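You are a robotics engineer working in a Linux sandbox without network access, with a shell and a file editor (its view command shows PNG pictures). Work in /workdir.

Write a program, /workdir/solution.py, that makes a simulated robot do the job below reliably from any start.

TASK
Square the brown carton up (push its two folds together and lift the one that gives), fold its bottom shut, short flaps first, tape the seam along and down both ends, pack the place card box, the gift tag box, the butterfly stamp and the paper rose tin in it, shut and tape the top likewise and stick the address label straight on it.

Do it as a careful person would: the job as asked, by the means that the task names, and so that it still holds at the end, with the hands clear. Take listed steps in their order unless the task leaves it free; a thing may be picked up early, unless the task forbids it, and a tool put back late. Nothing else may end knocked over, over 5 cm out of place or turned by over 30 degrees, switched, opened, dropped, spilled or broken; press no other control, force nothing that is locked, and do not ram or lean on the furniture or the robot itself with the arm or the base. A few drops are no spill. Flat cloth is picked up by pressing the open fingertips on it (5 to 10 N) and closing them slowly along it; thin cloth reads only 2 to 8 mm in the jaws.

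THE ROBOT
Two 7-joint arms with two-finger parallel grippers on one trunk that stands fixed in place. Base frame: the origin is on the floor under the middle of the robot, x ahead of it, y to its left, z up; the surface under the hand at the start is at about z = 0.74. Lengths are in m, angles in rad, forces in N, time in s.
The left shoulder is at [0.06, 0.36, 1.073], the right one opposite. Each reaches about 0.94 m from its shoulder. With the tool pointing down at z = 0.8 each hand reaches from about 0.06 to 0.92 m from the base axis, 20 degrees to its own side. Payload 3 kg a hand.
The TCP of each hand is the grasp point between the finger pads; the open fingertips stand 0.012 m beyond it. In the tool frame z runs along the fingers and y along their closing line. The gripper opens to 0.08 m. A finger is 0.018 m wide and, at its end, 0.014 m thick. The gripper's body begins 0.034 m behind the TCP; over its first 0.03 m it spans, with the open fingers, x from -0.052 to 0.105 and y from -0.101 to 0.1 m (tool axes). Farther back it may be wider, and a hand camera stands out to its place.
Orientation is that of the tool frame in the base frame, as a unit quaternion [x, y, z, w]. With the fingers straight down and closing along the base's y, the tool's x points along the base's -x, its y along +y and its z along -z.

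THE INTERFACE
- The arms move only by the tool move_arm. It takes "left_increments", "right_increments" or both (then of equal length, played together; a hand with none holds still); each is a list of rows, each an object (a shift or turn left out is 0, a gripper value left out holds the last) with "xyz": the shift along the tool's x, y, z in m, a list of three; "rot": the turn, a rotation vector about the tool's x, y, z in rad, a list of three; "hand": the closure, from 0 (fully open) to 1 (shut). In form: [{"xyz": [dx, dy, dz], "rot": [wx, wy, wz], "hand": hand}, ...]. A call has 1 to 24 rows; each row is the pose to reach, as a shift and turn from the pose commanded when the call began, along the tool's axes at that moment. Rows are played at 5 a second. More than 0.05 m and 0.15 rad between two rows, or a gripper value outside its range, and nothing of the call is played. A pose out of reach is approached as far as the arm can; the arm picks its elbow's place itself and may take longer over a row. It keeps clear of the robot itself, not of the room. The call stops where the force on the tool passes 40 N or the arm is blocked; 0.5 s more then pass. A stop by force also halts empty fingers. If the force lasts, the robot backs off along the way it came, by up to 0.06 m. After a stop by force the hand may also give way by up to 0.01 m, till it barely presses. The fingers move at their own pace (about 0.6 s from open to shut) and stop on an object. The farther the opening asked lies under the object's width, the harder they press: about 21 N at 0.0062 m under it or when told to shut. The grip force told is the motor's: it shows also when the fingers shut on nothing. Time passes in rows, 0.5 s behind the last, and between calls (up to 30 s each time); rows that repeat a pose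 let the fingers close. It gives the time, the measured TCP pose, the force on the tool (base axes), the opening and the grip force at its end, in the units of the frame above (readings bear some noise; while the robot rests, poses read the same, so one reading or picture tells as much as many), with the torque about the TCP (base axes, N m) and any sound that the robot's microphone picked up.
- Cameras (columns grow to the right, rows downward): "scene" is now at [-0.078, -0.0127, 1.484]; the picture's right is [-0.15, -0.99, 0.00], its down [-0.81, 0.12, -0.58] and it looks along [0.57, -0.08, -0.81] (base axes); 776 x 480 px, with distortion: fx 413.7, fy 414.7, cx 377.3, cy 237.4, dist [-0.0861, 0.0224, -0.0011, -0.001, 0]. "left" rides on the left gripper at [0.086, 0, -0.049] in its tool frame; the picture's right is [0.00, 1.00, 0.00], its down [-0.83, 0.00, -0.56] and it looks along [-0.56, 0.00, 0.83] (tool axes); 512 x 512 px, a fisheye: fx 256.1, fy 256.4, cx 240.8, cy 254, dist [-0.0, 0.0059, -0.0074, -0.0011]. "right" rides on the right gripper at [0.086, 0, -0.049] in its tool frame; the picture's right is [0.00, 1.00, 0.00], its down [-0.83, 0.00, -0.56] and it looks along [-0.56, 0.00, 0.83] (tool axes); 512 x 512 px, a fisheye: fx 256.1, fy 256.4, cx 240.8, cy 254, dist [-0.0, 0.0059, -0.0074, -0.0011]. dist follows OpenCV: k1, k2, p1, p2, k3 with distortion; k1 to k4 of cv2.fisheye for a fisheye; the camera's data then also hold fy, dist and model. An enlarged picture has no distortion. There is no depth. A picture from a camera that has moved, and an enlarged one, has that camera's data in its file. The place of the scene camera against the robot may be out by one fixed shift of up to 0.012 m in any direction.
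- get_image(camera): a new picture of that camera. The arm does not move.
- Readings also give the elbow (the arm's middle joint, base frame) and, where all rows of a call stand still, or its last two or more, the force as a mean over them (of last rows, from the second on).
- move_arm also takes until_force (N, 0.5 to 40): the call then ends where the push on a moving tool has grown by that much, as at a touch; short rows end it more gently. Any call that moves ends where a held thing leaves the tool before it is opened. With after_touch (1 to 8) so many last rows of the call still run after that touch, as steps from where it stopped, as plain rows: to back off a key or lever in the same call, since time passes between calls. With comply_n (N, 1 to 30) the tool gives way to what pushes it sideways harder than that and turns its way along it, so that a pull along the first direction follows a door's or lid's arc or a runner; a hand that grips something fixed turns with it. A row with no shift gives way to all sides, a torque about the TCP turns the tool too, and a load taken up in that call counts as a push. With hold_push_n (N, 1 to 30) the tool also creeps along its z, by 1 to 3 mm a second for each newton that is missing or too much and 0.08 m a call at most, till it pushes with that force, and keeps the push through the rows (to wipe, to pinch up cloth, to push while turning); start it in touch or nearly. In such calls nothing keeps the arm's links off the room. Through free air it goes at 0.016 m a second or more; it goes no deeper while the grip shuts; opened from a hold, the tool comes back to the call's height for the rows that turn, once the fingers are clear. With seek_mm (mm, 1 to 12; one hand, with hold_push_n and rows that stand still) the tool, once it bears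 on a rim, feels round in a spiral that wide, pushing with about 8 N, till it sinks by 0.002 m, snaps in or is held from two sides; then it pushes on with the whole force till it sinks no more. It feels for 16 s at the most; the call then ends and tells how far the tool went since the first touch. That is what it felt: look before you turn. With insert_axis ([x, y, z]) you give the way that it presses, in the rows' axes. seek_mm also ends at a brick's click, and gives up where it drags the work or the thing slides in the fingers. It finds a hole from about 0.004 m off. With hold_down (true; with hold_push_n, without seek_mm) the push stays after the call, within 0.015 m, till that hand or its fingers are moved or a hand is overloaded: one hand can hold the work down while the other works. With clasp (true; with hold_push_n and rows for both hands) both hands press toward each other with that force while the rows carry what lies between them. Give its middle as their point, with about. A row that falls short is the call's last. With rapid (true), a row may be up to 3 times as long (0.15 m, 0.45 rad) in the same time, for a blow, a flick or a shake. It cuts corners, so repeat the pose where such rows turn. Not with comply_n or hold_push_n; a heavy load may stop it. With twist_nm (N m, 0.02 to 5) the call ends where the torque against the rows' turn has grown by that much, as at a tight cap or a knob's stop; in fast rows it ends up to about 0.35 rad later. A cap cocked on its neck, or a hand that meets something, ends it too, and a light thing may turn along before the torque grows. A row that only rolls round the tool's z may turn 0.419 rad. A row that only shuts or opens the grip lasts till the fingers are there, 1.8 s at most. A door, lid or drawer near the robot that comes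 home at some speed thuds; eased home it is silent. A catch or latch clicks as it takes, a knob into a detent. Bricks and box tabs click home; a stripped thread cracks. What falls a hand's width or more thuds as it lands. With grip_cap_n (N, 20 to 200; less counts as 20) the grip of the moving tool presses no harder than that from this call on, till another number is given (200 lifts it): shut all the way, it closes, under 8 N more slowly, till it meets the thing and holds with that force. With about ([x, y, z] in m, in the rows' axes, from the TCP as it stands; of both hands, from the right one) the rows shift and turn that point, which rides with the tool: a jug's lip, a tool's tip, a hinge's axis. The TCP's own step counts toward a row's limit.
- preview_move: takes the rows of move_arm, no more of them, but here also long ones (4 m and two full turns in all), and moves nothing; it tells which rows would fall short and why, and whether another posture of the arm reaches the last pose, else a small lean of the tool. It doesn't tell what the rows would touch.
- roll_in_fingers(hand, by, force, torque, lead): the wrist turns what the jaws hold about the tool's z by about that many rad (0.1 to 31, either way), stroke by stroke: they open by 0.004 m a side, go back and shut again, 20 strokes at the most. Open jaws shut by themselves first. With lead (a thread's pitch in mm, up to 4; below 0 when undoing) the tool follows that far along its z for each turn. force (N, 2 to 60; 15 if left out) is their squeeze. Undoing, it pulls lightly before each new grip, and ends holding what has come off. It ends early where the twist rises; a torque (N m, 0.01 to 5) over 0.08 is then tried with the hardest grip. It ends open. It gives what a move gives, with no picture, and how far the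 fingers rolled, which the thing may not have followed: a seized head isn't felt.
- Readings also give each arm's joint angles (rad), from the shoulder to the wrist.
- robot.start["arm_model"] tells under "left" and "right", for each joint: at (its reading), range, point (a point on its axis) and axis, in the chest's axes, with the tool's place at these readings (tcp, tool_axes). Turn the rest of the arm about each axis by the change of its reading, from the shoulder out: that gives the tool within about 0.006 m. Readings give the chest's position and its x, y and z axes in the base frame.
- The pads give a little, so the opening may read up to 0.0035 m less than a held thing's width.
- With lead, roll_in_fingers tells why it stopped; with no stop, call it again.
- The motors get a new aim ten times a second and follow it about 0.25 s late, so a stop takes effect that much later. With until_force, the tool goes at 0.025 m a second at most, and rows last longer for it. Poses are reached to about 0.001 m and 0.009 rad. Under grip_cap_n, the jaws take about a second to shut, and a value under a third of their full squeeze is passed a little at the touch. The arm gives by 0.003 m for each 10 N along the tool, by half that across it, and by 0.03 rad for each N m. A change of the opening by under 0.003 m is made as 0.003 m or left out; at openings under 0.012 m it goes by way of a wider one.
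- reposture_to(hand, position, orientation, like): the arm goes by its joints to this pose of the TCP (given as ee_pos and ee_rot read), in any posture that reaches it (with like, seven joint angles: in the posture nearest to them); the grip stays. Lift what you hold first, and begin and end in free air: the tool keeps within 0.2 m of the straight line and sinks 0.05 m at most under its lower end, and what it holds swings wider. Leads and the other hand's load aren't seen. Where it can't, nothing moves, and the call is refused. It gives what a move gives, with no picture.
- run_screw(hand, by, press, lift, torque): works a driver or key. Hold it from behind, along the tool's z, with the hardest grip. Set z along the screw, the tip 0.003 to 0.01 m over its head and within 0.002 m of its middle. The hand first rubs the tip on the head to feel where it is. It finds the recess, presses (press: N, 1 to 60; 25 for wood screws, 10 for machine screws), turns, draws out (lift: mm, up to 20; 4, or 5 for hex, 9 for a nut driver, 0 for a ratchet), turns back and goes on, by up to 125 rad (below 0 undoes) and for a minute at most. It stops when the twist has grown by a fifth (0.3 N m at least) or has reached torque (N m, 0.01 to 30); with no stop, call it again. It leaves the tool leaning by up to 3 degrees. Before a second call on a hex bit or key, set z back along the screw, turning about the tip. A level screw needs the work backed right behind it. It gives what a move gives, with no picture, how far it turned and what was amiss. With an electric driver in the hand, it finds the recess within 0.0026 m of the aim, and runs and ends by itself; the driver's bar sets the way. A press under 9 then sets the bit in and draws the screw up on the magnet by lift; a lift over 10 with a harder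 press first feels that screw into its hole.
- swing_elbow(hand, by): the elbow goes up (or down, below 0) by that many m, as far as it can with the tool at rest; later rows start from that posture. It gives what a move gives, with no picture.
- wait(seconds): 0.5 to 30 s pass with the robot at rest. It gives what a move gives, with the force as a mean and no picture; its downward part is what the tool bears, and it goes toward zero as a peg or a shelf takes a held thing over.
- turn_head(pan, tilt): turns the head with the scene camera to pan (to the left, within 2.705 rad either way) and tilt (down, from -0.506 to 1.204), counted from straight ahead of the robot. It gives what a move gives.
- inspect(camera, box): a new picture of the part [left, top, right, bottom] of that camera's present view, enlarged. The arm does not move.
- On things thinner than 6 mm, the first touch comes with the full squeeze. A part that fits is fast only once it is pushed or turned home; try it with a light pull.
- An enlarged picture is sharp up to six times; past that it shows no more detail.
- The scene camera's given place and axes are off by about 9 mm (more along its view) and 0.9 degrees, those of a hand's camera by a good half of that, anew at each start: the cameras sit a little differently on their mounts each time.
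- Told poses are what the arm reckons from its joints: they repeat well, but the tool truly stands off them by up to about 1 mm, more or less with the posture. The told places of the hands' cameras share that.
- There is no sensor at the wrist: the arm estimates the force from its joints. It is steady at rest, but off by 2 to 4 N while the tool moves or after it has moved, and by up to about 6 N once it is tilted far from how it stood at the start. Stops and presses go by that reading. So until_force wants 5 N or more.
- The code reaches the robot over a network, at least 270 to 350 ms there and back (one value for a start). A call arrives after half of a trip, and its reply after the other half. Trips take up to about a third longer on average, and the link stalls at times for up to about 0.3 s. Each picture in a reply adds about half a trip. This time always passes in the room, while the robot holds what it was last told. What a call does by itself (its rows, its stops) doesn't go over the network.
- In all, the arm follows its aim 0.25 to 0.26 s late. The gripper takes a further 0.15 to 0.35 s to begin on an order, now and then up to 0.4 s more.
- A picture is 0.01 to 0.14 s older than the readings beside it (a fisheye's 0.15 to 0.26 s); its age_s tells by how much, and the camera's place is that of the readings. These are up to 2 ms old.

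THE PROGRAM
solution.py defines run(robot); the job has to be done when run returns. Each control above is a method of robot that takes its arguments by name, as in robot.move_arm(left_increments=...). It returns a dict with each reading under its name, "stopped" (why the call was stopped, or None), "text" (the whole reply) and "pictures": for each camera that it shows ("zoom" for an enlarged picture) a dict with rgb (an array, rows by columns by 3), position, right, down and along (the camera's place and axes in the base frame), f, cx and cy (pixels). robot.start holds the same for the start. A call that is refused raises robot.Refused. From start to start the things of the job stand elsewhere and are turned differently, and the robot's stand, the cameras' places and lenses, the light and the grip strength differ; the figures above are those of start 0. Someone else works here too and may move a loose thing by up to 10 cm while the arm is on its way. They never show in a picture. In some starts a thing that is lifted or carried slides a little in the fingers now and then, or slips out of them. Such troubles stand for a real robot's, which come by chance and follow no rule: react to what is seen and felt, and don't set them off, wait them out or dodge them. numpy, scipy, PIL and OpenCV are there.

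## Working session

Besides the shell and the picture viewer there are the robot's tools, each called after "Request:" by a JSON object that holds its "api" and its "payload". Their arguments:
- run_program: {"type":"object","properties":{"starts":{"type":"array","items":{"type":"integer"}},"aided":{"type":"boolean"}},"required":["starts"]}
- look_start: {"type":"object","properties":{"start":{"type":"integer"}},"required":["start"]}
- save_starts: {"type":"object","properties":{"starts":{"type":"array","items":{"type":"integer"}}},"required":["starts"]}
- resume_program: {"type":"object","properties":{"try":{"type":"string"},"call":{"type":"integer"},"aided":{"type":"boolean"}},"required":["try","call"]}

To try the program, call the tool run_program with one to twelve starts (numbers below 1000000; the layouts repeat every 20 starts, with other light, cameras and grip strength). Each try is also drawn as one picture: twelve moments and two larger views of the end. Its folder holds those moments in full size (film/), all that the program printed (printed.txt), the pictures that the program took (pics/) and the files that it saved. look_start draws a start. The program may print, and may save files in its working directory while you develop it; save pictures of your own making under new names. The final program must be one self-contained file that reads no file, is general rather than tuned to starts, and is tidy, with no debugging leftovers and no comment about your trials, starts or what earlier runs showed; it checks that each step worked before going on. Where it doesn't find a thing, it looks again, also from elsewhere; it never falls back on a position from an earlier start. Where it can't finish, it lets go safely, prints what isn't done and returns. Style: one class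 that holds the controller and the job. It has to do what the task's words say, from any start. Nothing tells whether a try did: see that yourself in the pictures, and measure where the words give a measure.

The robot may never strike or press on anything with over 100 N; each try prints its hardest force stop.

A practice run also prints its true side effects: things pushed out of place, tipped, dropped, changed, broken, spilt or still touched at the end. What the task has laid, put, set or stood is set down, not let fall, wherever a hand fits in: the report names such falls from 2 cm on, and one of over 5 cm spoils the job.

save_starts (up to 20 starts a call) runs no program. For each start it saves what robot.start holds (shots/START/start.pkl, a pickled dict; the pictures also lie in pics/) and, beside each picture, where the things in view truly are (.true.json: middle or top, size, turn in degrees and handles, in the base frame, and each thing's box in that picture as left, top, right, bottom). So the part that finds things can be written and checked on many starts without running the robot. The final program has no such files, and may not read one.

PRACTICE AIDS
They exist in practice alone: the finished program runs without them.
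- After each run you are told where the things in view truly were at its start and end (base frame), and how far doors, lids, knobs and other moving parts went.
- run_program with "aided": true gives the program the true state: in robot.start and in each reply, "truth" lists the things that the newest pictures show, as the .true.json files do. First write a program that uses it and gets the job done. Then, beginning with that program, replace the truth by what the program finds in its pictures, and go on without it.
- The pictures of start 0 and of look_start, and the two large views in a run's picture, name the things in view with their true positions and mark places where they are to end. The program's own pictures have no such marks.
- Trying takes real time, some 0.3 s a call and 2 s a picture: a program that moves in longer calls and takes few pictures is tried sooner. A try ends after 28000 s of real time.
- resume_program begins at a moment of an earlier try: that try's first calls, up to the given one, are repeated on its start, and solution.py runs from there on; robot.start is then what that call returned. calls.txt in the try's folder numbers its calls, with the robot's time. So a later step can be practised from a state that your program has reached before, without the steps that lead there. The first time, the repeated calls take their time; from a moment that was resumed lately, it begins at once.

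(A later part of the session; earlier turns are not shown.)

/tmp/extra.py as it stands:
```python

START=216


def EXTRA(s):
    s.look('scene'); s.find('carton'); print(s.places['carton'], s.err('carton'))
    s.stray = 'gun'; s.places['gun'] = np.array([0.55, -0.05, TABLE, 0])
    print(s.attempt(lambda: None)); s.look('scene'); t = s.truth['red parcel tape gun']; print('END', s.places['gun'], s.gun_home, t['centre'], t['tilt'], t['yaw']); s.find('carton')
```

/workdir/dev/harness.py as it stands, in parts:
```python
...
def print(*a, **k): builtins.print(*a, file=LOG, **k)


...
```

```bash
cd /workdir; cat tools/build.py; ls dev | tr '\n' ' '; ls tools | tr '\n' ' '; ls runs/135_start312 runs/135_start312/film; ls runs/135_start312/pics | grep png | tr '\n' ' '; cat tools/dur.py
```

```text
"""build.py final | build.py FIRST LAST [-v names] [-r run] [-x extra.py]"""
import sys,glob,base64,pickle,zlib
src=''.join(open(f).read() for f in sorted(glob.glob('/workdir/src/*.py'))); a=sys.argv[1:]
if a[0]!='final':
    opt=lambda k: a[a.index(k)+1] if k in a else None
    first,last=int(a[0]),int(a[1]); saved=None
    if opt('-r'):
        d=glob.glob('/workdir/runs/%s*'%opt('-r'))[0]; f=glob.glob(d+'/**/state_%s.pkl'%(opt('-s') or first),recursive=True)[0]; st=pickle.load(open(f,'rb'))
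        import numpy as np
        st[0].setdefault('arms',pickle.load(open(d+'/joints.pkl','rb'))[1] if glob.glob(d+'/joints.pkl') else pickle.load(open('/workdir/shots/0/start.pkl','rb'))['arm_model'])
        if st[0].get('scene'): st[0]['scene']['rgb']=np.zeros((*st[0]['scene']['rgb'].shape[:2],0),np.uint8)
        saved=base64.b64encode(pickle.dumps(st)).decode(); print('resume',d.split('/')[-1],'call',st[1])
    src+='\nFIRST,LAST,VERBOSE,SAVED=%r\n'%((first,last,(opt('-v') or '').split(','),saved),)+open('/workdir/dev/harness.py').read()
    src+=open(opt('-x')).read() if opt('-x') else '\ndef EXTRA(s): pass\n'
open('/workdir/solution.py','w').write(src); compile(src,'solution.py','exec')
base.py e1.py e10.py e11.py e12.py e13.py e14.py e15.py e16.py e17.py e18.py e19.py e2.py e20.py e21.py e22.py e23.py e24.py e25.py e26.py e27.py e28.py e3.py e30.py e31.py e32.py e4.py e5.py e6.py e7.py e8.py e9.py final_a.py final_b.py final_c.py final_d.py gun.py harness.py src_ctx11 src_ctx12 src_ctx13 src_ctx14 src_ctx15 src_ctx16 src_ctx17 src_ctx18 src_ctx21 src_ctx9 via.py x1.py x2.py x3.py x30.py x31.py x32.py x33.py x34.py x35.py x36.py x37.py x38.py x39.py x4.py x40.py x41.py x42.py x43.py x44.py x45.py x46.py x5.py aik.py b.sh brief.sh build.py calls.py cmp.py dur.py fallen.py j2.py j3.py j4.py jl.py jv.py kin.py ksim.py last.sh lay.py lay2.py layouts.pkl lee.py lee2.py lie.py lim.py mont.py off.py out.sh p1.py p10.py p11.py p12.py p13.py p14.py p15.py p16.py p17.py p18.py p19.py p2.py p20.py p21.py p3.py p4.py p5.py p6.py p7.py p8.py p9.py sheet.py so.py sq.py sub.py v1.py v2.py v3.py v4.py v5.py v6.py v7.py vis.py runs/135_start312:
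calls.txt
film
film.png
pics
printed.txt
solution.py

runs/135_start312/film:
00_0s.png
01_21s.png
02_53s.png
03_77s.png
04_120s.png
05_156s.png
06_234s.png
07_292s.png
08_404s.png
09_503s.png
10_658s.png
11_707s.png
000_left.png 000_right.png 000_scene.png 008_scene.png 009_left.png 010_right.png 013_left.png 014_left.png 015_right.png 016_right.png 019_right.png 024_scene.png 025_scene.png 031_zoom.png 044_zoom.png 050_zoom.png 084_zoom.png 089_zoom.png 100_zoom.png 105_zoom.png 148_zoom.png 152_zoom.png 167_zoom.png 170_zoom.png 180_zoom.png 190_zoom.png 192_right.png 198_zoom.png 201_zoom.png 204_right.png 208_right.png 216_right.png 219_right.png 257_right.png 262_zoom.png 265_zoom.png 278_zoom.png 281_zoom.png 295_zoom.png 297_right.png 302_zoom.png 306_zoom.png 309_right.png 312_right.png import sys
run,a,b=sys.argv[1],int(sys.argv[2]),int(sys.argv[3])
L=[l.split() for l in open(f'/workdir/runs/{run}/calls.txt') if l[0].isdigit()]
if a<0: a+=len(L); b+=len(L)
print(' '.join(f"{L[i][0]}:{L[i][3][:4]}:{float(L[i][1])-float(L[i-1][1]):.1f}" for i in range(a,b)))
```

```bash
cd /workdir; cat src/20_see* src/22_find*
```

```text
    # ------------------------------------------------------------------ seeing

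    @staticmethod
    def project(picture, points):
        """Columns and rows at which points of the base frame show."""
        rays = points - picture['position']
        x, y, z = (rays @ picture[axis] for axis in AXES)
        k = picture.get('dist')
        if picture.get('model') == 'fisheye':
            r = np.hypot(x, y) + 1e-9
            t = np.arctan2(r, z)
            t2 = t * t
            gain = t * (1 + t2 * (k[0] + t2 * (k[1] + t2 * (k[2] + t2 * k[3])))) / r
            x, y = x * gain, y * gain
        else:
            x, y = x / np.maximum(z, 1e-3), y / np.maximum(z, 1e-3)
            if k is not None:
                r2 = np.minimum(x * x + y * y, 2.0)
                gain = 1 + r2 * (k[0] + r2 * (k[1] + r2 * k[4]))
                x, y = (x * gain + 2 * k[2] * x * y + k[3] * (r2 + 2 * x * x),
                        y * gain + k[2] * (r2 + 2 * y * y) + 2 * k[3] * x * y)
        return np.array([picture['cx'] + picture['f'] * x, picture['cy'] + picture.get('fy', picture['f']) * y])

    def sample(self, picture, image, points):
        columns, rows = self.project(picture, points)
        return map_coordinates(image, [rows, columns], order=1, mode='nearest')

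    def white_of(self, picture):
        """The colour that the table has in this picture."""
        grid = np.array([[x, y, TABLE] for x in np.arange(0.35, 0.85, 0.01) for y in np.arange(-0.7, 0.7, 0.01)])
        columns, rows = np.round(self.project(picture, grid)).astype(int)
        height, width = picture['rgb'].shape[:2]
        seen = (columns >= 0) & (columns < width) & (rows >= 0) & (rows < height)
        pixels = picture['rgb'][rows[seen], columns[seen]].astype(np.float32)
        pixels = pixels[(pixels.max(1) < 252) & (pixels.min(1) > 0.72 * pixels.max(1))]
        return np.median(pixels[pixels.sum(1) >= np.median(pixels.sum(1))], axis=0)

    @staticmethod
    def layer(picture, colour):
        """An image that rises by about 1 across the border of a patch of that colour, or of those colours."""
        rgb = cv2.GaussianBlur(picture['rgb'].astype(np.float32), (0, 0), 0.7) / picture['white']
        value = rgb.mean(2)
        if colour in ('light', 'dark'):
            light = np.log(value + 0.25) / 0.6
            return cv2.morphologyEx(light, cv2.MORPH_CLOSE, np.ones((5, 5))) if colour == 'light' else -light
        red, green, blue = np.moveaxis(rgb, 2, 0)
        chroma = (red - (green + blue) / 2 + 0.866j * (green - blue)) / (value + 0.1)
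        tints = [chroma * np.exp(-1j * np.radians(hue)) / full for hue, full in map(HUES.get, colour.split())]
        return np.clip(np.max([tint.real - 1.6 * np.abs(tint.imag) for tint in tints], axis=0), 0, 1)

    def fit(self, picture, look, place, span, step=0.008):
        """Moves an outline within span of a place, in ever finer steps, to where it borders its colour best.

        Returns that place and the share of the outline that the picture bears out."""
        parts = [(colour, self.layer(picture, colour), rows) for colour, rows in zip(look[::2], look[1::2])]
        outline, rim = np.vstack(look[1::2]), self.places.get('table edge')
        place, span = np.array(place, float), np.array(span, float)
        radius = np.hypot(outline[:, 0], outline[:, 1]).max()
        pixel = np.linalg.norm(place[:3] + outline[:, :3].mean(0) - picture['position']) / picture['f']
        slack = max(min(step, 0.005), pixel)

        def rises(colour, image, rows, places, depth):
            spin = np.exp(1j * np.radians(places[:, 3:]))
            points = (rows[:, 0] + 1j * rows[:, 1]) * spin + places[:, :1] + 1j * places[:, 1:2]
            normals = (rows[:, 3] + 1j * rows[:, 4]) * spin
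            facing = ((complex(*picture['position'][:2]) - points) / normals).real > 0
            points = np.dstack([points.real, points.imag, rows[:, 2] - facing * rows[:, 6] + places[:, 2:3]])
            normals = depth * np.dstack([normals.real, normals.imag, rows[:, 5] + 0 * normals.real])
            rise = self.sample(picture, image, points - normals) - self.sample(picture, image, points + normals)
            if 'brown' in colour and rim is not None:  # the table's front is brown as well
                rise *= (points + normals - rim[:3]) @ heading(rim[3]) > 0.002
            return np.clip(rise, -1, 1)

        def scores(places, depth):
            return np.hstack([rises(*part, places, depth) for part in parts]).mean(1)

        while step > 0.0002:
            steps = np.array([step, step, step, np.degrees(step / radius)])
            axes = [np.arange(-n, n + 1) * s for n, s in zip(np.ceil(span / steps - 1e-6), steps)]
            places = place + np.stack(np.meshgrid(*axes), -1).reshape(-1, 4)
            batches = np.array_split(places, len(places) // BATCH + 1)
            depths = {max(0.8 * step, pixel), max(0.8 * step, slack)}
            totals = np.concatenate([sum(scores(batch, depth) for depth in depths) for batch in batches])
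            place = places[totals.argmax()]
            span, step = np.where(span > 0, 1.5 * steps, 0), step / 2
        return place, scores(place[None], max(0.003, 2 * pixel))[0]

    def look(self, camera, near=None):
        """A picture with its camera's place put right; the scene camera's is enlarged if a place is given."""
        if near is None:
            picture = dict(self.call('get_image', camera=camera)['pictures'][camera])
        else:
            columns, rows = self.project(self.scene, near[:3] + 0.1 * Z)
            height, width = self.scene['rgb'].shape[:2]
            left, top = int(np.clip(columns - 150, 0, width - 300)), int(np.clip(rows - 110, 0, height - 220))
            box = [left, top, left + 300, top + 220]
            picture = dict(self.call('inspect', camera=camera, box=box)['pictures']['zoom'])
        shift, spin = self.mounts[camera]
        picture['position'] = picture['position'] + (self.pose(camera)[1].apply(shift) if camera in SIDE else shift)
        picture.update({axis: spin.apply(picture[axis]) for axis in AXES})
        if camera not in self.whites:
            self.whites[camera] = self.white_of(picture)
        picture['white'] = self.whites[camera]
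        if camera == 'scene' and near is None:
            self.scene = picture
        return picture

    def silhouette(self, picture, corners):
        """The outline that the carton shows in a picture if it has these corners."""
        place, rows = self.places['carton'], []
        eye = turn(Z, -place[3]).apply(picture['position'] - place[:3])
        pixels = np.float32(self.project(picture, spot(place, corners)).T)
        ring = corners[cv2.convexHull(pixels, returnPoints=False).ravel()]
        for start, end in zip(ring, np.roll(ring, -1, axis=0)):
            normal = unit(np.cross(end - start, start - eye))
            normal *= np.sign(normal @ (start - corners.mean(0)))
            count = int(np.linalg.norm(end - start) / 0.012)
            rows += [[*point, *normal, 0] for point in np.linspace(start, end, count + 2)[1:-1]]
        return 'brown', np.array(rows)

    def see(self, name, picture, reach=0.12, shown=1.0):
        """Finds a thing near where it was, else within reach of there. Tells whether it shows.

        shown is the share of it that is expected to be in view."""
        turned, least = SEARCH[name]
        looks = [self.silhouette(picture, shape) for shape in self.shapes] if name == 'carton' else [LOOKS[name]]

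        def near(place):
            return max((self.fit(picture, look, place, (0.015, 0.015, 0, min(turned, 8)), 0.005) for look in looks),
                       key=lambda fitted: fitted[1])

        place, score = near(self.places[name])
        if score < 0.65 or apart(place, self.places[name]) > 0.014:
            look = looks[len(looks) // 2]
            step = 0.005 + 0.045 * np.hypot(look[1][:, 0], look[1][:, 1]).max()
            other, better = near(self.fit(picture, look, self.places[name], (reach, reach, 0, turned), step)[0])
            if better > score + 0.03:
                place, score = other, better
        if score >= least * shown:
            self.places[name] = place
        return score >= least * shown

    def view(self, hand, name):
        """The step from which a hand's camera looks down on a thing."""
        middle = spot(self.places[name], LOOKS[name][1][:, :3].mean(0) if name in LOOKS else (0, 0, 0))
        return {hand: (np.array([max(middle[0] + 0.03, 0.42), middle[1], 0.94 if name in LOOKS else 1.1]), DOWN)}

    def find(self, name):
        """Finds a thing with the scene camera, and failing that with the hands drawn aside or from above."""
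        if self.see(name, self.look('scene', self.places[name])):
            return self.places[name]
        self.rest()
        if not self.see(name, self.look('scene'), 0.2):
            hand = 'left' if self.places[name][1] > 0.05 else 'right'
            self.move(shifted(self.view(hand, name), 0.12 * Z))
            shows = self.see(name, self.look(hand), 0.2)
            self.rest()
            if not shows:
                raise RuntimeError(f'the {name} is not to be seen')
        return self.places[name]

    def lie(self, picture, reach, step):
        """Finds the stray thing within reach, on the table or on the board. Tells which look fits, and how well."""
        fits = {name: self.fit(picture, LOOKS[name], self.places[self.stray],
                               (reach, reach, 0, 180 if self.stray == 'gun' else turned), step)
                for name, (turned, _) in SEARCH.items() if name.endswith(self.stray)}
        name = max(fits, key=lambda name: fits[name][1] + 0.15 * (name == 'gun'))  # its whole hub shows only then
        place = self.places[name] = self.places[self.stray] = fits[name][0]
        place[2] = TABLE + BULK['board'][0][4] * (self.on_board(place[None])[0] > 0)
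        return name, fits[name][1]

    def fallen_gun(self):
        """Finds the fallen gun and topples it if it stands on its roll. Tells which way up it lies."""
        for _ in range(4):
            name, _ = self.lie(self.look('scene'), 0.3, 0.012)
            if self.room(self.beads(LOOKS[name][1]), self.find(name)[None], ['table edge'])[0] < -0.15:
                raise RuntimeError('the gun has fallen off the table')
            if name != 'tipped gun':
                return name
            self.topple_gun()
        raise RuntimeError('the gun does not lie flat')

    def find_stray(self):
        """Finds what has slipped out of a hand and puts it right, so that it can be gripped again."""
        if self.stray == 'gun':
            self.right_gun(self.fallen_gun())
        elif self.shows_outside():
            self.lay_flat()
        elif self.room(UNDERFOOT, self.places[self.stray][None], ['open carton'])[0] < 0.01:
            del self.places[self.stray]  # it slipped over the carton and has dropped in
        else:
            raise RuntimeError(f'the {self.stray} is not to be seen')
        self.stray = None

    def calibrate_hand(self, hand, earlier):
        """Finds how a hand's camera sits on its mount from the open fingers' pads, which stay dark in two pictures."""
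        picture, (point, attitude) = self.look(hand), self.pose(hand)
        picture['rgb'] = np.maximum(picture['rgb'], earlier['rgb'])
        picture.update({axis: attitude.inv().apply(picture[axis]) for axis in AXES},
                       position=attitude.inv().apply(picture['position'] - point))
        place, score = self.fit(picture, LOOKS['finger pads'], np.zeros(4), (0.014, 0.011, 0.014, 0), 0.001)
        if score < 0.6:
            raise RuntimeError(f'the {hand} finger pads do not show')
        self.mounts[hand] = (self.mounts[hand][0] - place[:3], Rotation.identity())

    def calibrate_scene(self, names):
        """Shifts and turns the scene camera until it shows these things where the hands' cameras found them."""
        picture, true, shown = self.look('scene'), [], []
        for name in names:
            place, score = self.fit(picture, LOOKS[name], self.places[name], (0.04, 0.04, 0, 3), 0.005)
            if score >= SEARCH[name][1]:
                points = LOOKS[name][1][::4, :3] if name not in GOODS else [(0, 0, GOODS[name][2])] * 3
                true.append(spot(self.places[name], points))
                shown.append(self.project(picture, spot(place, points)))

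        def misses(mount):
            moved = {**picture, **{axis: Rotation.from_rotvec(mount[3:]).apply(picture[axis]) for axis in AXES},
                     'position': picture['position'] + mount[:3]}
            return np.append(self.project(moved, np.vstack(true)) - np.hstack(shown), mount / 0.012)

        mount = least_squares(misses, np.zeros(6), x_scale=0.01, loss='soft_l1').x
        self.mounts['scene'] = (mount[:3], Rotation.from_rotvec(mount[3:]))

    def sweep(self):
        """Finds all things in one picture of the scene, each where it belongs beside the flat carton."""
        picture, missing = self.look('scene'), []
        self.places['flat carton'] = np.array([0.5, 0.1, TABLE, 0])
        for name, beside, offset, reach in (
                ('flat carton', 'flat carton', (0, 0, 0), 0.3), ('gun', 'flat carton', (-0.05, -0.38, 0), 0.2),
                ('feeder', 'flat carton', (0, -0.56, 0), 0.22), ('board', 'flat carton', (0.07, 0.33, 0), 0.2),
                ('leaflet', 'flat carton', (0.24, -0.05, 0), 0.16), ('table edge', 'flat carton', (-0.17, 0, 0), 0.1),
                *((name, 'board', (0, 0, 0.006), 0.2) for name in GOODS)):
            self.places[name] = np.append(self.places[beside][:3] + offset, 0)
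            if not self.see(name, picture, reach):
                missing.append(name)
        self.places['label'] = max((self.fit(picture, LOOKS['label'], self.places['feeder'] + (0, 0, 0, quarter),
                                             (0.02, 0.02, 0, 12), 0.005) for quarter in (-90, 0, 90)),
                                   key=lambda found: found[1])[0]
        return missing

    def survey(self):
        """Finds all things from afar, measures them from close by and calibrates the cameras."""
        self.call('turn_head', pan=0.0, tilt=0.95)
        self.rest()
        missing = self.sweep()
        for name in missing:
            self.find(name)
        earlier = {hand: self.look(hand) for hand in SIDE}
        views = {**self.view('left', 'board'), **self.view('right', 'gun')}
        self.move({hand: (np.append(point[:2], 1.08), DOWN) for hand, (point, _) in views.items()}, views, gap=0.08)
        measured = []
        for hand, names in (('left', ('board', *GOODS)), ('right', ('gun', 'label'))):
            self.calibrate_hand(hand, earlier[hand])
            picture = self.look(hand)
            measured += [name for name in names if self.see(name, picture, 0.12)]
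        self.move(shifted(views, 0.1 * Z), self.view('right', 'flat carton'))
        if self.see('flat carton', self.look('right')):
            measured.append('flat carton')
        self.rest()
        self.calibrate_scene(measured)
        picture = self.look('scene')
        for name in set(self.places) - set(measured):
            self.see(name, picture, 0.04)
        self.places['feeder'] = self.places['label']
        beyond = (0.6, self.places['feeder'][1] - 0.42, TABLE, 0)
        self.wall = self.fit(picture, LOOKS['wall'], beyond, (0, 0.13, 0, 2), 0.005)[0][1]
        self.gun_home = self.gun_left = self.places['gun']
```

```bash
cd /workdir; cat dev/harness.py; python3 tools/dur.py 135_start312 60 302 | fold -w 200; echo; python3 tools/dur.py 135_start315 440 555 | fold -w 200; cat dev/x46.py
```

```text
# ======================= practice harness =======================
import pickle, base64, traceback, sys
np.set_printoptions(precision=3, suppress=True, linewidth=200)
import builtins
LOG = open('log.txt', 'w', buffering=1)
def print(*a, **k): builtins.print(*a, file=LOG, **k)


class Dev(CartonPacker):
    calls = 0
    elbow = 0
    last = None
    truth = {}
    rel = {}

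    def prepare(self, hand, pose, steps, **k):
        self.leeways = []; n = Dev.calls; super().prepare(hand, pose, steps, **k)
        now = np.array([self.state[hand + '_joint angles']]); a = self.leeways[0]; fr = [f.name for f in traceback.extract_stack() if f.name not in ('hover', 'approach', 'prepare', 'grasp', 'grasp_gun')][-1]
        b = self.strain(hand, now, self.aim[hand], [{hand: pose}, *steps])[0] if Dev.calls > n else a
        if b > 1.0 or 'P' in VERBOSE and Dev.calls > n: print('  #%d STRAIN' % Dev.calls, fr, hand, '%.2f -> %.2f (best %.2f)' % (a, b, min(self.leeways[:2])), now[0].round(1))

    def strain(self, *a):
        r = super().strain(*a); self.leeways.append(r.min(initial=9)); return r

    def call(self, control, **k):
        Dev.calls += 1
        before = {h: (list(self.state[h + '_joint angles']), self.aim[h][0].copy(), self.aim[h][1].as_quat()) for h in SIDE}; t0 = self.state['time_s']
        r = super().call(control, **k)
        self.note(control, k, before, t0, r)
        for t in r.get('truth') or []:
            self.truth[t['name']] = t
        for h, n in self.held.items():
            m = {'gun': 'red parcel tape gun', 'label': 'address label'}.get(n, n)
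            if n != 'label' and any(t['name'] == m for t in r.get('truth') or []) and control != 'get_image' and control != 'inspect':
                t = self.truth[m]; p, R = self.pose(h)
                rel = np.r_[R.inv().apply(np.array(t['centre']) - p), R.inv().apply(np.array(t['handles'][0]) - p) if n == 'gun' else []] * 1e3
                old = Dev.rel.get(h)
                if old is None or old[0] != n or np.abs(rel - old[1]).max() > 2.5:
                    print('  #%d INHAND' % Dev.calls, n, np.round(rel), 'tilt', t['tilt'], 'gap %.4f' % self.gap(h), traceback.extract_stack()[-4].name); Dev.rel[h] = (n, rel)
        for h in SIDE:
            if h not in self.held: Dev.rel.pop(h, None)
        if 'right_elbow' in r and r['right_elbow'][1] < (self.wall or -0.72) + 0.04 and r['right_elbow'][1] < Dev.elbow - 0.005:
            Dev.elbow = r['right_elbow'][1]; print('  #%d ELBOW' % Dev.calls, np.round(r['right_elbow'], 3), [f.name + ':%d' % f.lineno for f in traceback.extract_stack()[-6:-2]])
        if control == 'preview_move' and 'every row' not in r['text']: print('  #%d PREVIEW' % Dev.calls, list(k), [f.name for f in traceback.extract_stack()[-6:-3]], r['text'][22:160].replace('\n', ' '))
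        if r.get('stopped') and 'set_down' not in [f.name for f in traceback.extract_stack()]: print('  #%d STOP' % Dev.calls, r['stopped'][:120], [f.name for f in traceback.extract_stack()[-5:-1]])
        if VERBOSE and control in ('move_arm', 'reposture_to'):
            fr = [f for f in traceback.extract_stack() if f.name not in ('call', 'move', 'play', 'shift', 'grip', 'rise', 'press', 'repose', 'hover', 'rest', 'roll', 'fold')][-1]
            if fr.name in VERBOSE and not (self.last == (fr.lineno, tuple(np.round(self.force('right') / 3))) and fr.name == 'stroke') and not any(f.name in ('rest', 'hover') for f in traceback.extract_stack()):
                print('  #%d %s:%d' % (Dev.calls, fr.name, fr.lineno), *[h[0] + str(np.round(self.force(h), 1)) + ' %.3f' % self.gap(h) for h in SIDE if h + '_increments' in k or k.get('hand') == h], self.folds() if 'F' in VERBOSE else '', self.gun() if 'G' in VERBOSE and self.held.get('right') == 'gun' else '', *([np.round(self.state[h + '_joint angles'], 1) for h in SIDE if h + '_increments' in k or k.get('hand') == h] if 'Q' in VERBOSE else []))
            self.last = (fr.lineno, tuple(np.round(self.force('right') / 3)))
        return r

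    jlog = []

    def note(self, control, k, before, t0, r):
        if control in ('move_arm', 'reposture_to', 'preview_move', 'swing_elbow'):
            Dev.jlog.append(dict(n=Dev.calls, control=control, k=k, before=before, dt=self.state['time_s'] - t0, stopped=r.get('stopped'), text=r.get('text', '')[:300] if control == 'preview_move' else '',
                                 after={h: (list(self.state[h + '_joint angles']), *[np.array(self.state[h + e]) for e in ('_ee_pos', '_ee_rot', '_elbow', '_force')]) for h in SIDE},
                                 stack=[f.name for f in traceback.extract_stack()[-10:-2]]))

    def repose(self, hand, pose, like):
        before = {h: (list(self.state[h + '_joint angles']), self.aim[h][0].copy(), self.aim[h][1].as_quat()) for h in SIDE}; t0 = self.state['time_s']
        Dev.calls += 1; rp = self.robot; me = self
        class Spy:
            Refused = rp.Refused
            def reposture_to(s, **k):
                try: return rp.reposture_to(**k)
                except rp.Refused as e: me.why = str(e); raise
        self.robot = Spy()
        try: ok = super().repose(hand, pose, like)
        finally: self.robot = rp
        self.note('reposture_to', dict(hand=hand, like=list(like), ok=ok), before, t0, {})
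        fr = [f.name for f in traceback.extract_stack()]
        if not ok: print('  #%d repose' % Dev.calls, hand, fr[-4:-2], np.round(like, 1), self.why[:110])
        return ok

    def folds(self):
        return ' '.join(sorted(''.join(w[0] for w in n.split()[2:]) + '%d' % t['now'] for n, t in self.truth.items() if n.startswith('brown carton') and 'now' in t and abs(t['now']) >= 1 and 'left wall' not in n and 'back wall' not in n))

    def gun(self):
        t = self.truth['red parcel tape gun']; p, R = self.pose('right'); h = np.array(t['handles'][0]); d = R.inv().apply(np.array(t['centre']) - h)
        beta = np.degrees(np.arctan2(d[2], d[0])); q = turn(Y, beta).apply(R.inv().apply(p - h))
        return 'gun beta %.1f side %.1f a %.1f b %.1f c %.1f' % (beta, d[1] * 1e3, q[0] * 1e3, q[1] * 1e3, -q[2] * 1e3)

    def true_place(self, n):
        if n == 'tipped gun':
            t = self.truth['red parcel tape gun']; h = np.array(t['handles'][0]); d = np.array(t['centre']) - h; th = np.arctan2(d[2], np.hypot(*d[:2])) + 0.178; yaw = np.degrees(np.arctan2(d[1], d[0]))
            return np.array([*(h + (0.1268 * np.cos(th) + 0.026 * np.sin(th)) * heading(yaw))[:2], 0.74, yaw])
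        m = {'flat carton': 'brown carton', 'carton': 'brown carton', 'gun': 'red parcel tape gun', 'upturned gun': 'red parcel tape gun', 'label': 'address label', 'laid label': 'address label', 'feeder': 'address label', 'board': 'order board', 'leaflet': 'carton leaflet'}.get(n, n)
        if m not in self.truth: return None
        t = self.truth[m]; c = np.array(t['centre']); y = t['yaw']
        if 'gun' in n: c = np.array(t['handles'][0])
        if n in ('flat carton', 'label', 'laid label', 'feeder', 'leaflet', 'carton') or 'box' in n: y += 90
        if n == 'leaflet': c = c - heading(y) * 0.0965
        if n == 'carton' and 'brown carton back wall' in self.truth:
            c = (c + self.truth['brown carton back wall']['centre']) / 2
        return np.r_[c, y]

    def err(self, n):
        t = self.true_place(n)
        if t is None: return ''
        e = self.places[n] - t
        return '%s %.1f %.1f %.1f' % (n[:6], e[0] * 1e3, e[1] * 1e3, 0 if 'tin' in n else wrap(e[3], 90 if 'stamp' in n or n == 'carton' else 180))

    def fit(self, *a, **k):
        r = super().fit(*a, **k); self.scores = getattr(self, 'scores', []) + [r[1]]; return r

    def see(self, name, picture, *a, **k):
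        old = self.places[name]; self.scores = []; ok = super().see(name, picture, *a, **k)
        if 'S' in VERBOSE or name == 'laid label' or (not ok and name != 'label'): print('  #%d see' % Dev.calls, name, ok, 'score %.2f' % max(self.scores), 'moved', np.round((self.places[name] - old)[[0, 1, 3]] * (1e3, 1e3, 1), 1), 'err', self.err(name))
        elif apart(self.places[name], old) > 0.025 and 'survey' not in [f.name for f in traceback.extract_stack()]: print('  #%d MOVED' % Dev.calls, name, np.round((self.places[name] - old)[[0, 1, 3]] * (1e3, 1e3, 1), 1), 'err', self.err(name), [f.name for f in traceback.extract_stack()[-5:-1]])
        return ok

    def taped(self, top):
        ok = super().taped(top); print('  #%d taped' % Dev.calls, ok, self.err('carton')); return ok

    def recover(self, trouble):
        print('TROUBLE at call', Dev.calls, 't %.0f' % self.state['time_s'], [f.name + ':%d' % f.lineno for f in traceback.extract_tb(trouble.__traceback__)[1:]])
        for h in SIDE: print('TROUBLE', h, self.pose(h)[0], self.force(h), np.round(self.state[h + '_joint angles'], 2))
        self.look('scene'); Dev.calls += 0
        return super().recover(trouble)

    def look(self, camera, near=None):
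        p = super().look(camera, near)
        if traceback.extract_stack()[-2].name in ('peel_label', 'fallen_gun', 'lay_label'):
            pickle.dump((p, dict(self.places), dict(self.truth), self.pose('right'), self.pose('left')), open('look_%s_%d.pkl' % (traceback.extract_stack()[-2].name, Dev.calls), 'wb'))
        return p

    def dump(self, tag):
        pickle.dump(({k: v for k, v in self.__dict__.items() if k not in ('robot', 'state', 'aim')}, Dev.calls, self.truth), open('state_%s.pkl' % tag, 'wb'))


def run(robot):
    if 'arm_model' not in robot.start: robot.start['arm_model'] = pickle.loads(base64.b64decode(SAVED))[0]['arms']
    s = Dev(robot)
    if SAVED:
        d, Dev.calls, Dev.truth = pickle.loads(base64.b64decode(SAVED)); s.wall = -0.8; s.__dict__.update(d)
    try:
        for k, (what, *actions) in list(enumerate(s.steps()))[FIRST:LAST]:
            if not all(s.attempt(a) for a in actions): raise RuntimeError('gave up: ' + what)
            if s.scene is not None: s.scene = {**s.scene, 'rgb': np.broadcast_to(np.uint8(0), s.scene['rgb'].shape)}
            s.dump(k + 1); Dev.elbow = 0
            print('== %d %s: call %d t %.0f' % (k + 1, what, Dev.calls, s.state['time_s']), s.places.get('carton', ''), s.folds() if 'carton' in s.places else '', s.err('carton') if 'carton' in s.places else 'wall %.2f' % s.wall)
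            if 'pack' in what: print('   ', *['%s %s' % (n[:5], np.round(np.r_[turn(Z, -s.places['carton'][3]).apply(s.truth[n]['centre'] - s.places['carton'][:3]) * 1e3, s.truth[n]['yaw'] or 0, s.truth[n].get('tilt', 0)])) for n in GOODS if n not in s.places])
        if LAST > 13:
            s.look('scene', s.places['carton']); t = s.truth['address label']; f = s.truth['brown carton front top flap']; w = s.truth['brown carton']['yaw']
            print('LABEL off', np.round(turn(Z, -w).apply(np.array(t['centre']) - f['centre']) * 1e3), 'yaw', wrap(t['yaw'] - w - 90, 180), t['foot_top_z'])
        EXTRA(s)
    except Exception:
        print('FAILED at call', Dev.calls, repr(sys.exc_info()[1]), [f.name + ':%d' % f.lineno for f in traceback.extract_tb(sys.exc_info()[2])[1:]])
        for h in SIDE: print(h, s.pose(h)[0], s.force(h), np.round(s.state[h + '_joint angles'], 2))
        s.look('scene')
    pickle.dump((Dev.jlog, robot.start.get('arm_model')), open('joints.pkl', 'wb'))
    import resource; print('PEAK MB', resource.getrusage(resource.RUSAGE_SELF).ru_maxrss // 1024, 'cpu', round(resource.getrusage(resource.RUSAGE_SELF).ru_utime))
61:move:1.9 62:insp:0.4 63:repo:6.1 64:repo:7.0 65:move:2.4 66:insp:0.4 67:move:2.0 68:move:1.5 69:move:2.6 70:move:1.5 71:move:3.2 72:repo:4.2 73:repo:6.1 74:move:1.1 75:insp:0.4 76:repo:7.0 77:repo:
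6.2 78:move:2.5 79:insp:0.4 80:move:1.8 81:move:1.7 82:move:1.8 83:move:1.9 84:move:2.0 85:move:1.9 86:move:2.0 87:move:1.9 88:move:2.0 89:move:1.9 90:move:1.9 91:move:2.0 92:move:2.0 93:move:2.1 94:m
ove:1.9 95:move:1.9 96:move:2.2 97:move:1.8 98:move:2.0 99:move:2.1 100:move:1.9 101:move:1.9 102:move:2.3 103:move:2.1 104:move:1.3 105:move:2.9 106:move:2.1 107:move:2.6 108:move:3.4 109:move:3.9 11
0:move:1.7 111:move:1.4 112:move:3.0 113:repo:5.5 114:repo:6.9 115:move:1.1 116:insp:0.4 117:repo:4.2 118:repo:4.7 119:move:1.9 120:insp:0.4 121:move:2.6 122:move:2.0 123:move:1.8 124:move:4.0 125:mov
e:2.3 126:move:1.7 127:move:1.4 128:move:1.5 129:move:2.1 130:repo:3.1 131:repo:3.8 132:move:1.2 133:insp:0.5 134:move:1.6 135:move:3.6 136:insp:0.4 137:move:2.0 138:move:5.1 139:move:2.4 140:move:3.2
 141:move:1.8 142:move:1.4 143:repo:3.1 144:move:2.6 145:insp:0.4 146:move:6.7 147:move:2.5 148:move:2.1 149:move:1.4 150:move:2.1 151:repo:2.4 152:repo:3.2 153:move:1.0 154:insp:0.4 155:move:4.2 156:
get_:0.4 157:move:2.5 158:repo:2.3 159:move:1.1 160:move:4.5 161:insp:0.4 162:move:2.2 163:move:3.1 164:insp:0.4 165:repo:2.6 166:move:2.4 167:get_:0.4 168:move:1.5 169:move:2.7 170:get_:0.4 171:move:
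2.7 172:move:1.8 173:move:2.4 174:move:1.0 175:move:2.1 176:repo:4.9 177:move:2.2 178:get_:0.4 179:move:1.5 180:move:2.8 181:get_:0.3 182:move:2.5 183:move:2.1 184:move:3.7 185:repo:2.3 186:move:2.0 1
87:move:1.8 188:move:1.2 189:move:1.1 190:move:1.1 191:move:1.1 192:move:1.1 193:move:4.9 194:move:5.7 195:move:2.3 196:move:1.1 197:move:1.1 198:move:1.1 199:move:1.2 200:move:3.5 201:move:2.8 202:re
po:2.0 203:move:1.3 204:repo:2.7 205:move:2.7 206:move:5.2 207:move:2.5 208:move:1.5 209:move:2.4 210:move:2.0 211:repo:3.1 212:move:1.1 213:move:2.4 214:repo:3.8 215:move:1.6 216:get_:0.4 217:move:2.
6 218:repo:3.2 219:move:2.0 220:insp:0.4 221:repo:4.0 222:move:5.4 223:insp:0.4 224:move:2.4 225:move:1.7 226:move:1.9 227:move:1.9 228:move:2.0 229:move:2.0 230:move:1.7 231:move:1.5 232:move:3.1 233
:repo:3.2 234:move:3.0 235:insp:0.4 236:repo:4.0 237:move:5.2 238:insp:0.4 239:move:2.6 240:move:1.7 241:move:2.0 242:move:2.0 243:move:2.1 244:move:1.8 245:move:1.7 246:move:1.9 247:move:2.2 248:repo
:2.0 249:repo:3.0 250:move:1.0 251:insp:0.4 252:move:4.0 253:get_:0.5 254:move:3.2 255:repo:2.3 256:move:1.8 257:move:4.9 258:insp:0.4 259:move:2.2 260:move:3.1 261:insp:0.4 262:repo:5.0 263:move:2.3 
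264:get_:0.4 265:move:1.7 266:move:2.5 267:get_:0.4 268:move:2.6 269:move:2.1 270:move:3.8 271:repo:2.2 272:move:2.2 273:move:1.7 274:move:1.1 275:move:1.1 276:move:1.2 277:move:1.1 278:move:1.2 279:m
ove:4.9 280:move:5.7 281:move:2.3 282:move:1.2 283:move:1.1 284:move:1.1 285:move:1.2 286:move:1.1 287:move:1.1 288:move:1.1 289:move:1.1 290:move:1.0 291:move:1.1 292:move:1.2 293:move:2.7 294:repo:2
.1 295:move:1.6 296:repo:2.4 297:move:1.8 298:move:2.4 299:move:2.3 300:move:1.8 301:move:1.9 302:move:1.6

441:insp:0.4 442:move:2.4 443:move:3.0 444:insp:0.4 445:move:6.3 446:move:1.8 447:get_:0.3 448:move:1.6 449:move:2.7 450:get_:0.4 451:move:2.5 452:move:2.0 453:move:4.6 454:repo:2.0 455:move:1.8 456:m
ove:1.6 457:move:1.1 458:move:1.1 459:move:1.0 460:move:1.1 461:move:4.8 462:move:3.7 463:move:2.7 464:repo:2.1 465:move:5.0 466:move:5.0 467:move:2.4 468:move:1.5 469:move:2.1 470:move:2.6 471:repo:2
.3 472:repo:4.4 473:move:1.2 474:move:4.4 475:get_:0.3 476:move:2.7 477:repo:2.6 478:move:1.1 479:move:3.6 480:insp:0.3 481:move:2.4 482:move:3.0 483:insp:0.3 484:move:6.6 485:move:2.0 486:get_:0.4 48
7:move:1.4 488:move:2.4 489:get_:0.4 490:move:2.4 491:move:2.0 492:move:4.6 493:repo:2.0 494:move:2.0 495:move:1.6 496:move:1.1 497:move:1.0 498:move:1.0 499:move:1.1 500:move:4.8 501:move:3.6 502:mov
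e:2.6 503:repo:2.2 504:move:1.5 505:repo:3.8 506:move:2.6 507:move:5.0 508:move:2.3 509:move:1.6 510:move:2.1 511:move:2.6 512:repo:2.2 513:repo:4.4 514:move:1.0 515:move:4.5 516:get_:0.3 517:move:2.8
 518:repo:2.6 519:move:1.0 520:move:3.7 521:insp:0.4 522:move:2.3 523:move:3.3 524:insp:0.3 525:move:6.5 526:move:2.0 527:get_:0.6 528:move:1.4 529:move:2.5 530:get_:0.3 531:move:2.4 532:move:2.0 533:
move:4.6 534:repo:1.7 535:move:2.1 536:move:1.7 537:move:1.0 538:move:1.0 539:move:1.0 540:move:1.1 541:move:4.9 542:move:3.6 543:move:2.7 544:repo:1.6 545:move:2.2 546:repo:4.0 547:move:3.4 548:move:
5.8 549:move:2.7 550:move:1.6 551:move:2.0 552:move:3.5 553:repo:2.9 554:repo:4.4 555:move:1.2

def EXTRA(s):
    hand, place = 'right', s.places['label']
    steps = [s.at_label(hand, *row) for row in ((-0.054, -0.004), (-0.036, -0.004), (-0.036, 0.014))]
    s.sight('label', steps[0], 0.05, 0.032, course(place, steps)); place = s.places['label']
    s.play(place, *steps[:2], pace=0.01)
    s.play(place, steps[2], pace=0.003, gap=0.012)
    for cap in (200, 20, 200, 20):
        out = []
        for k in range(12):
            r = s.robot.move_arm(right_increments=[{'hand': 1}] * 4, grip_cap_n=cap)
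            out.append('%s%.0f/%.0f' % ('STOP' if r['stopped'] else '', r['right_gripper_force'], np.linalg.norm(r['right_force'])))
            s.robot.move_arm(right_increments=[{'hand': 0.85}] * 3)
        print(cap, *out)
```

```bash
cd /workdir; cat tools/mont.py; ls runs/135_start315/pics | grep png | tr '\n' ' '; echo; python3 tools/dur.py 135_start315 255 440 | fold -w 200; cat src/60_pack*
```

```text
import sys
from PIL import Image, ImageDraw
# usage: mont.py out cols scale files...
out=sys.argv[1]; cols=int(sys.argv[2]); sc=float(sys.argv[3]); fs=sys.argv[4:]
ims=[Image.open(f).convert('RGB') for f in fs]
ims=[i.resize((int(i.width*sc),int(i.height*sc)),Image.LANCZOS) if sc!=1 else i for i in ims]
w=max(i.width for i in ims); h=max(i.height for i in ims)
rows=(len(ims)+cols-1)//cols
M=Image.new('RGB',(w*cols,h*rows))
for k,(i,f) in enumerate(zip(ims,fs)):
    ImageDraw.Draw(i).text((3,3),f.split('/')[-1],fill=(255,0,255))
    M.paste(i,(w*(k%cols),h*(k//cols)))
M.save(out)
000_left.png 000_right.png 000_scene.png 008_scene.png 009_left.png 010_right.png 013_left.png 014_left.png 015_right.png 016_right.png 019_right.png 023_scene.png 024_scene.png 030_zoom.png 042_zoom.png 048_zoom.png 073_zoom.png 078_zoom.png 094_zoom.png 098_zoom.png 108_zoom.png 118_zoom.png 121_right.png 126_zoom.png 130_zoom.png 132_right.png 135_right.png 145_right.png 148_right.png 181_right.png 185_zoom.png 189_zoom.png 202_zoom.png 204_zoom.png 218_zoom.png 220_right.png 225_zoom.png 228_zoom.png 232_right.png 235_right.png 267_right.png 271_zoom.png 274_zoom.png 288_zoom.png 293_zoom.png 307_zoom.png 310_zoom.png 323_zoom.png 328_zoom.png 333_zoom.png 340_zoom.png 342_left.png 353_left.png 356_left.png 367_left.png 371_left.png 374_left.png 382_scene.png 384_left.png 387_left.png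 398_left.png 401_left.png 404_left.png 410_zoom.png 417_left.png 420_left.png 425_zoom.png 433_left.png 436_left.png 442_zoom.png 449_left.png 453_left.png 458_zoom.png 466_zoom.png 477_zoom.png 486_zoom.png 488_right.png 494_zoom.png 498_zoom.png 501_right.png 504_right.png 530_right.png 535_zoom.png 538_zoom.png 541_right.png 544_right.png 573_right.png 578_zoom.png 581_zoom.png 584_right.png 587_right.png 
256:move:1.5 257:move:1.2 258:move:2.3 259:repo:3.2 260:repo:3.4 261:move:1.0 262:insp:0.3 263:repo:6.1 264:move:3.3 265:insp:0.4 266:move:2.3 267:move:2.2 268:move:1.8 269:move:1.9 270:move:2.4 271:r
epo:2.7 272:repo:5.2 273:move:1.0 274:repo:3.5 275:repo:6.8 276:move:1.8 277:insp:0.4 278:move:2.7 279:repo:2.6 280:repo:5.9 281:move:1.1 282:insp:0.4 283:repo:3.3 284:repo:5.8 285:move:1.6 286:insp:0
.3 287:move:2.3 288:move:5.0 289:move:2.6 290:move:2.6 291:repo:4.9 292:move:1.6 293:insp:0.3 294:move:4.3 295:get_:0.4 296:move:4.5 297:move:1.0 298:move:1.0 299:move:1.1 300:move:1.0 301:move:3.4 30
2:move:1.7 303:move:2.0 304:move:4.0 305:get_:0.4 306:move:2.2 307:move:4.0 308:get_:0.4 309:move:4.5 310:move:1.8 311:move:1.1 312:move:1.0 313:move:1.1 314:move:1.0 315:move:2.0 316:move:1.7 317:mov
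e:2.0 318:move:3.7 319:get_:0.3 320:move:2.1 321:move:2.9 322:get_:0.3 323:move:1.5 324:move:2.5 325:get_:0.3 326:move:2.4 327:move:1.8 328:move:1.8 329:move:1.8 330:move:2.5 331:repo:2.2 332:move:1.2
 333:get_:0.4 334:move:2.8 335:get_:0.3 336:move:2.2 337:move:2.5 338:get_:0.3 339:move:4.5 340:move:1.0 341:move:1.0 342:move:1.1 343:move:1.0 344:move:1.0 345:move:2.1 346:move:1.6 347:move:2.0 348:
move:2.2 349:get_:0.4 350:move:2.0 351:move:2.9 352:get_:0.3 353:move:1.5 354:move:2.6 355:get_:0.3 356:move:2.4 357:move:1.8 358:move:2.0 359:move:2.9 360:insp:0.4 361:move:3.9 362:move:3.6 363:move:
2.0 364:move:1.7 365:move:2.0 366:move:3.5 367:get_:0.4 368:move:1.8 369:move:2.6 370:get_:0.4 371:move:2.4 372:move:1.8 373:move:2.0 374:move:3.0 375:insp:0.4 376:move:3.5 377:move:3.8 378:move:2.1 3
79:move:1.6 380:move:2.0 381:move:3.5 382:get_:0.5 383:move:1.4 384:move:2.4 385:get_:0.4 386:move:2.2 387:move:1.8 388:move:2.2 389:repo:2.6 390:move:1.7 391:insp:0.3 392:move:3.1 393:move:3.7 394:mo
ve:2.1 395:move:1.7 396:move:1.8 397:move:3.9 398:get_:0.4 399:move:1.4 400:move:2.5 401:get_:0.3 402:move:2.2 403:move:1.9 404:move:2.0 405:move:3.2 406:insp:0.4 407:move:3.1 408:move:3.6 409:move:2.
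3 410:move:1.6 411:move:1.9 412:repo:3.0 413:move:3.2 414:insp:0.3 415:move:2.2 416:move:5.0 417:move:2.3 418:move:3.3 419:move:1.7 420:move:1.4 421:repo:3.5 422:repo:2.6 423:move:1.9 424:insp:0.4 425
:move:7.3 426:move:2.0 427:move:2.4 428:move:2.1 429:move:1.3 430:move:2.3 431:repo:2.5 432:move:2.5 433:insp:0.3 434:move:5.3 435:get_:0.3 436:move:3.3 437:repo:2.7 438:move:1.8 439:repo:2.5 440:move
:1.8
    # ------------------------------------------------------------------ the goods

    def grasps(self, name, cartons):
        """The ways round in which a thing can be gripped, and their merits with the open carton at each of the places.

        What counts is room for the hand, reach, and little turning on the way to the carton."""
        (length, width, _), place, steps, merits = GOODS[name], self.places[name], [], []
        for yaw in range(0, 360, 180 if length > width else 90 if SEARCH[name][0] else 15):
            steps.append(placed(np.array([0, 0, 0, yaw]), self.at_goods(name)))
            step = placed(place, steps[-1])
            hand = self.swept([step, backed(step, 0.04)])
            room = np.minimum(self.room_left('open carton', cartons, hand),
                              self.room(hand, np.zeros((1, 4)), ['leaflet']))
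            stretch = max(np.linalg.norm(wrist('left', step['left'])) - 0.76, 0)
            merits.append(np.minimum(room, 0.02) - abs(wrap(place[3] + yaw - 165)) / 20000 - stretch)
        return steps, np.array(merits)

    def best_grasp(self, name):
        """The best way round as things lie now, when the fingers also have to get down between the goods."""
        steps, merits = self.grasps(name, self.places['carton'][None])
        place, others = self.places[name][None], self.around_carton() - {name, 'board'}
        rooms = [self.room_to_grip(step, GOODS[name][1] + SPARE, place, others) for step in steps]
        return steps[np.argmax(merits + 3 * np.minimum(rooms, 0))]

    def overlook(self, name):
        """A picture from above a thing, in which the goods that are still to be packed are found anew."""
        self.hover(np.zeros(4), self.view('left', name), 0, 0.08)
        picture = self.look('left')
        for other in GOODS.keys() & self.places.keys() - {self.stray}:
            self.see(other, picture, shown=1.5)
        return picture

    def take(self, name):
        """Grips a thing and lifts it. The more often that fails, the more room is made around it."""
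        for failures in range(6):
            step, width = self.best_grasp(name), GOODS[name][1]
            if (self.grippable(name, step, width + SPARE * (1 + failures / 2), 'open carton')
                    and self.grasp(name, step, width, spare=SPARE)):
                self.held['left'] = name
                return self.shift(['left'], 0.04 * Z, pace=0.01)
            self.overlook(name)
        raise RuntimeError(f'the {name} could not be gripped')

    def set_down(self, step):
        """Lowers what the left hand carries until it stands, at about this step, and lets go."""
        self.move(shifted(step, 0.025 * Z), pace=0.015)
        self.move(shifted(step, -0.002 * Z), pace=0.002, until_force=6)
        self.grip('left', GOODS[self.held.pop('left')][1] + 0.012)
        self.shift(['left'], 0.03 * Z, pace=0.01)
        self.rise(['left'])

    def pack(self, name):
        if name in self.places:
            _, _, x, z = STOWAGE[name]
            stowed = placed(np.array([x, 0, z, 180]), self.at_goods(name))
            self.take(name)
            self.set_down(placed(self.approach('carton', stowed, 0.2 - z, None), stowed))
            del self.places[name]

    def shows_outside(self):
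        """Whether the stray thing shows on the table around where it slipped, from afar or from above."""
        slip, carton = self.places[self.stray], self.places['carton']
        for camera in ('scene', 'left'):
            if camera == 'left':
                beside = max((slip - carton)[:3] @ heading(carton[3] + 90), END + 0.03)
                self.hover(carton, {'left': (np.array([0.03, beside, 0.3]), DOWN)}, 0, 0.08)
            _, score = self.lie(self.look(camera), 0.25, 0.008)
            room = self.room(UNDERFOOT, self.places[self.stray][None], ['carton', 'leaflet', 'table edge'])[0]
            if score > 0.4 and room > 0:
                return True
            self.places[self.stray] = slip
        return False

    def topple(self, name, failures):
        """Grips a thing that stands on its edge, leans it past its balance to the side with more room, and lets go."""
        def leant(angle):
            pivot, spin = np.sign(angle) * width / 2 * Y, turn(X, -angle)
            return {'left': (pivot + spin.apply((height - 0.003) * Z - pivot) + 0.003 * Z, spin * attitude)}

        (_, height, width), place = GOODS[self.stray], self.places[name]
        attitude = frame(-Z, -np.copysign(1, heading(place[3])[0]) * X)
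        others = {*self.around_carton(), 'carton'} - {self.stray, 'board'}
        angle = max((-42, 42), key=lambda angle: self.room(self.swept([leant(angle)]), place[None], others)[0])
        if (self.grippable(name, leant(0), width + SPARE * (1 + failures), 'open carton')
                and self.grasp(name, leant(0), width, [placed(place, leant(angle))], SPARE, 0.02)):
            leaning_over = [leant(share * angle) for share in (0.25, 0.5, 0.75, 1)]
            self.play(self.places[name], *leaning_over, pace=0.004, until_force=12)
            self.grip('left', width + 0.025)
            self.move(backed({'left': self.aim['left']}, 0.05), pace=0.01)
        self.rest(['left'])

    def lay_flat(self):
        """Looks from above at the stray thing, and topples it if it has landed on its edge."""
        for failures in range(6):
            name, _ = self.lie(self.overlook(self.stray), 0.07, 0.006)
            if name == self.stray:
                return
            self.topple(name, failures)
        raise RuntimeError(f'the {self.stray} does not lie flat')

    def put_back(self, name):
        place, step = self.places[name], self.best_grasp(name)
        self.hover(place, step, 0.06, None)
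        self.set_down(placed(place, step))
```

```bash
cd /workdir; P=runs/135_start315/pics; python3 tools/mont.py /tmp/m.png 4 0.5 $P/333_zoom.png $P/340_zoom.png $P/382_scene.png $P/410_zoom.png $P/458_zoom.png $P/466_zoom.png $P/486_zoom.png $P/498_zoom.png; python3 -c "
from PIL import Image; print(Image.open('/tmp/m.png').size)"; python3 tools/mont.py /tmp/m2.png 4 0.6 $P/342_left.png $P/353_left.png $P/356_left.png $P/367_left.png $P/371_left.png $P/374_left.png $P/384_left.png $P/398_left.png
```

```text
(1552, 480)
```

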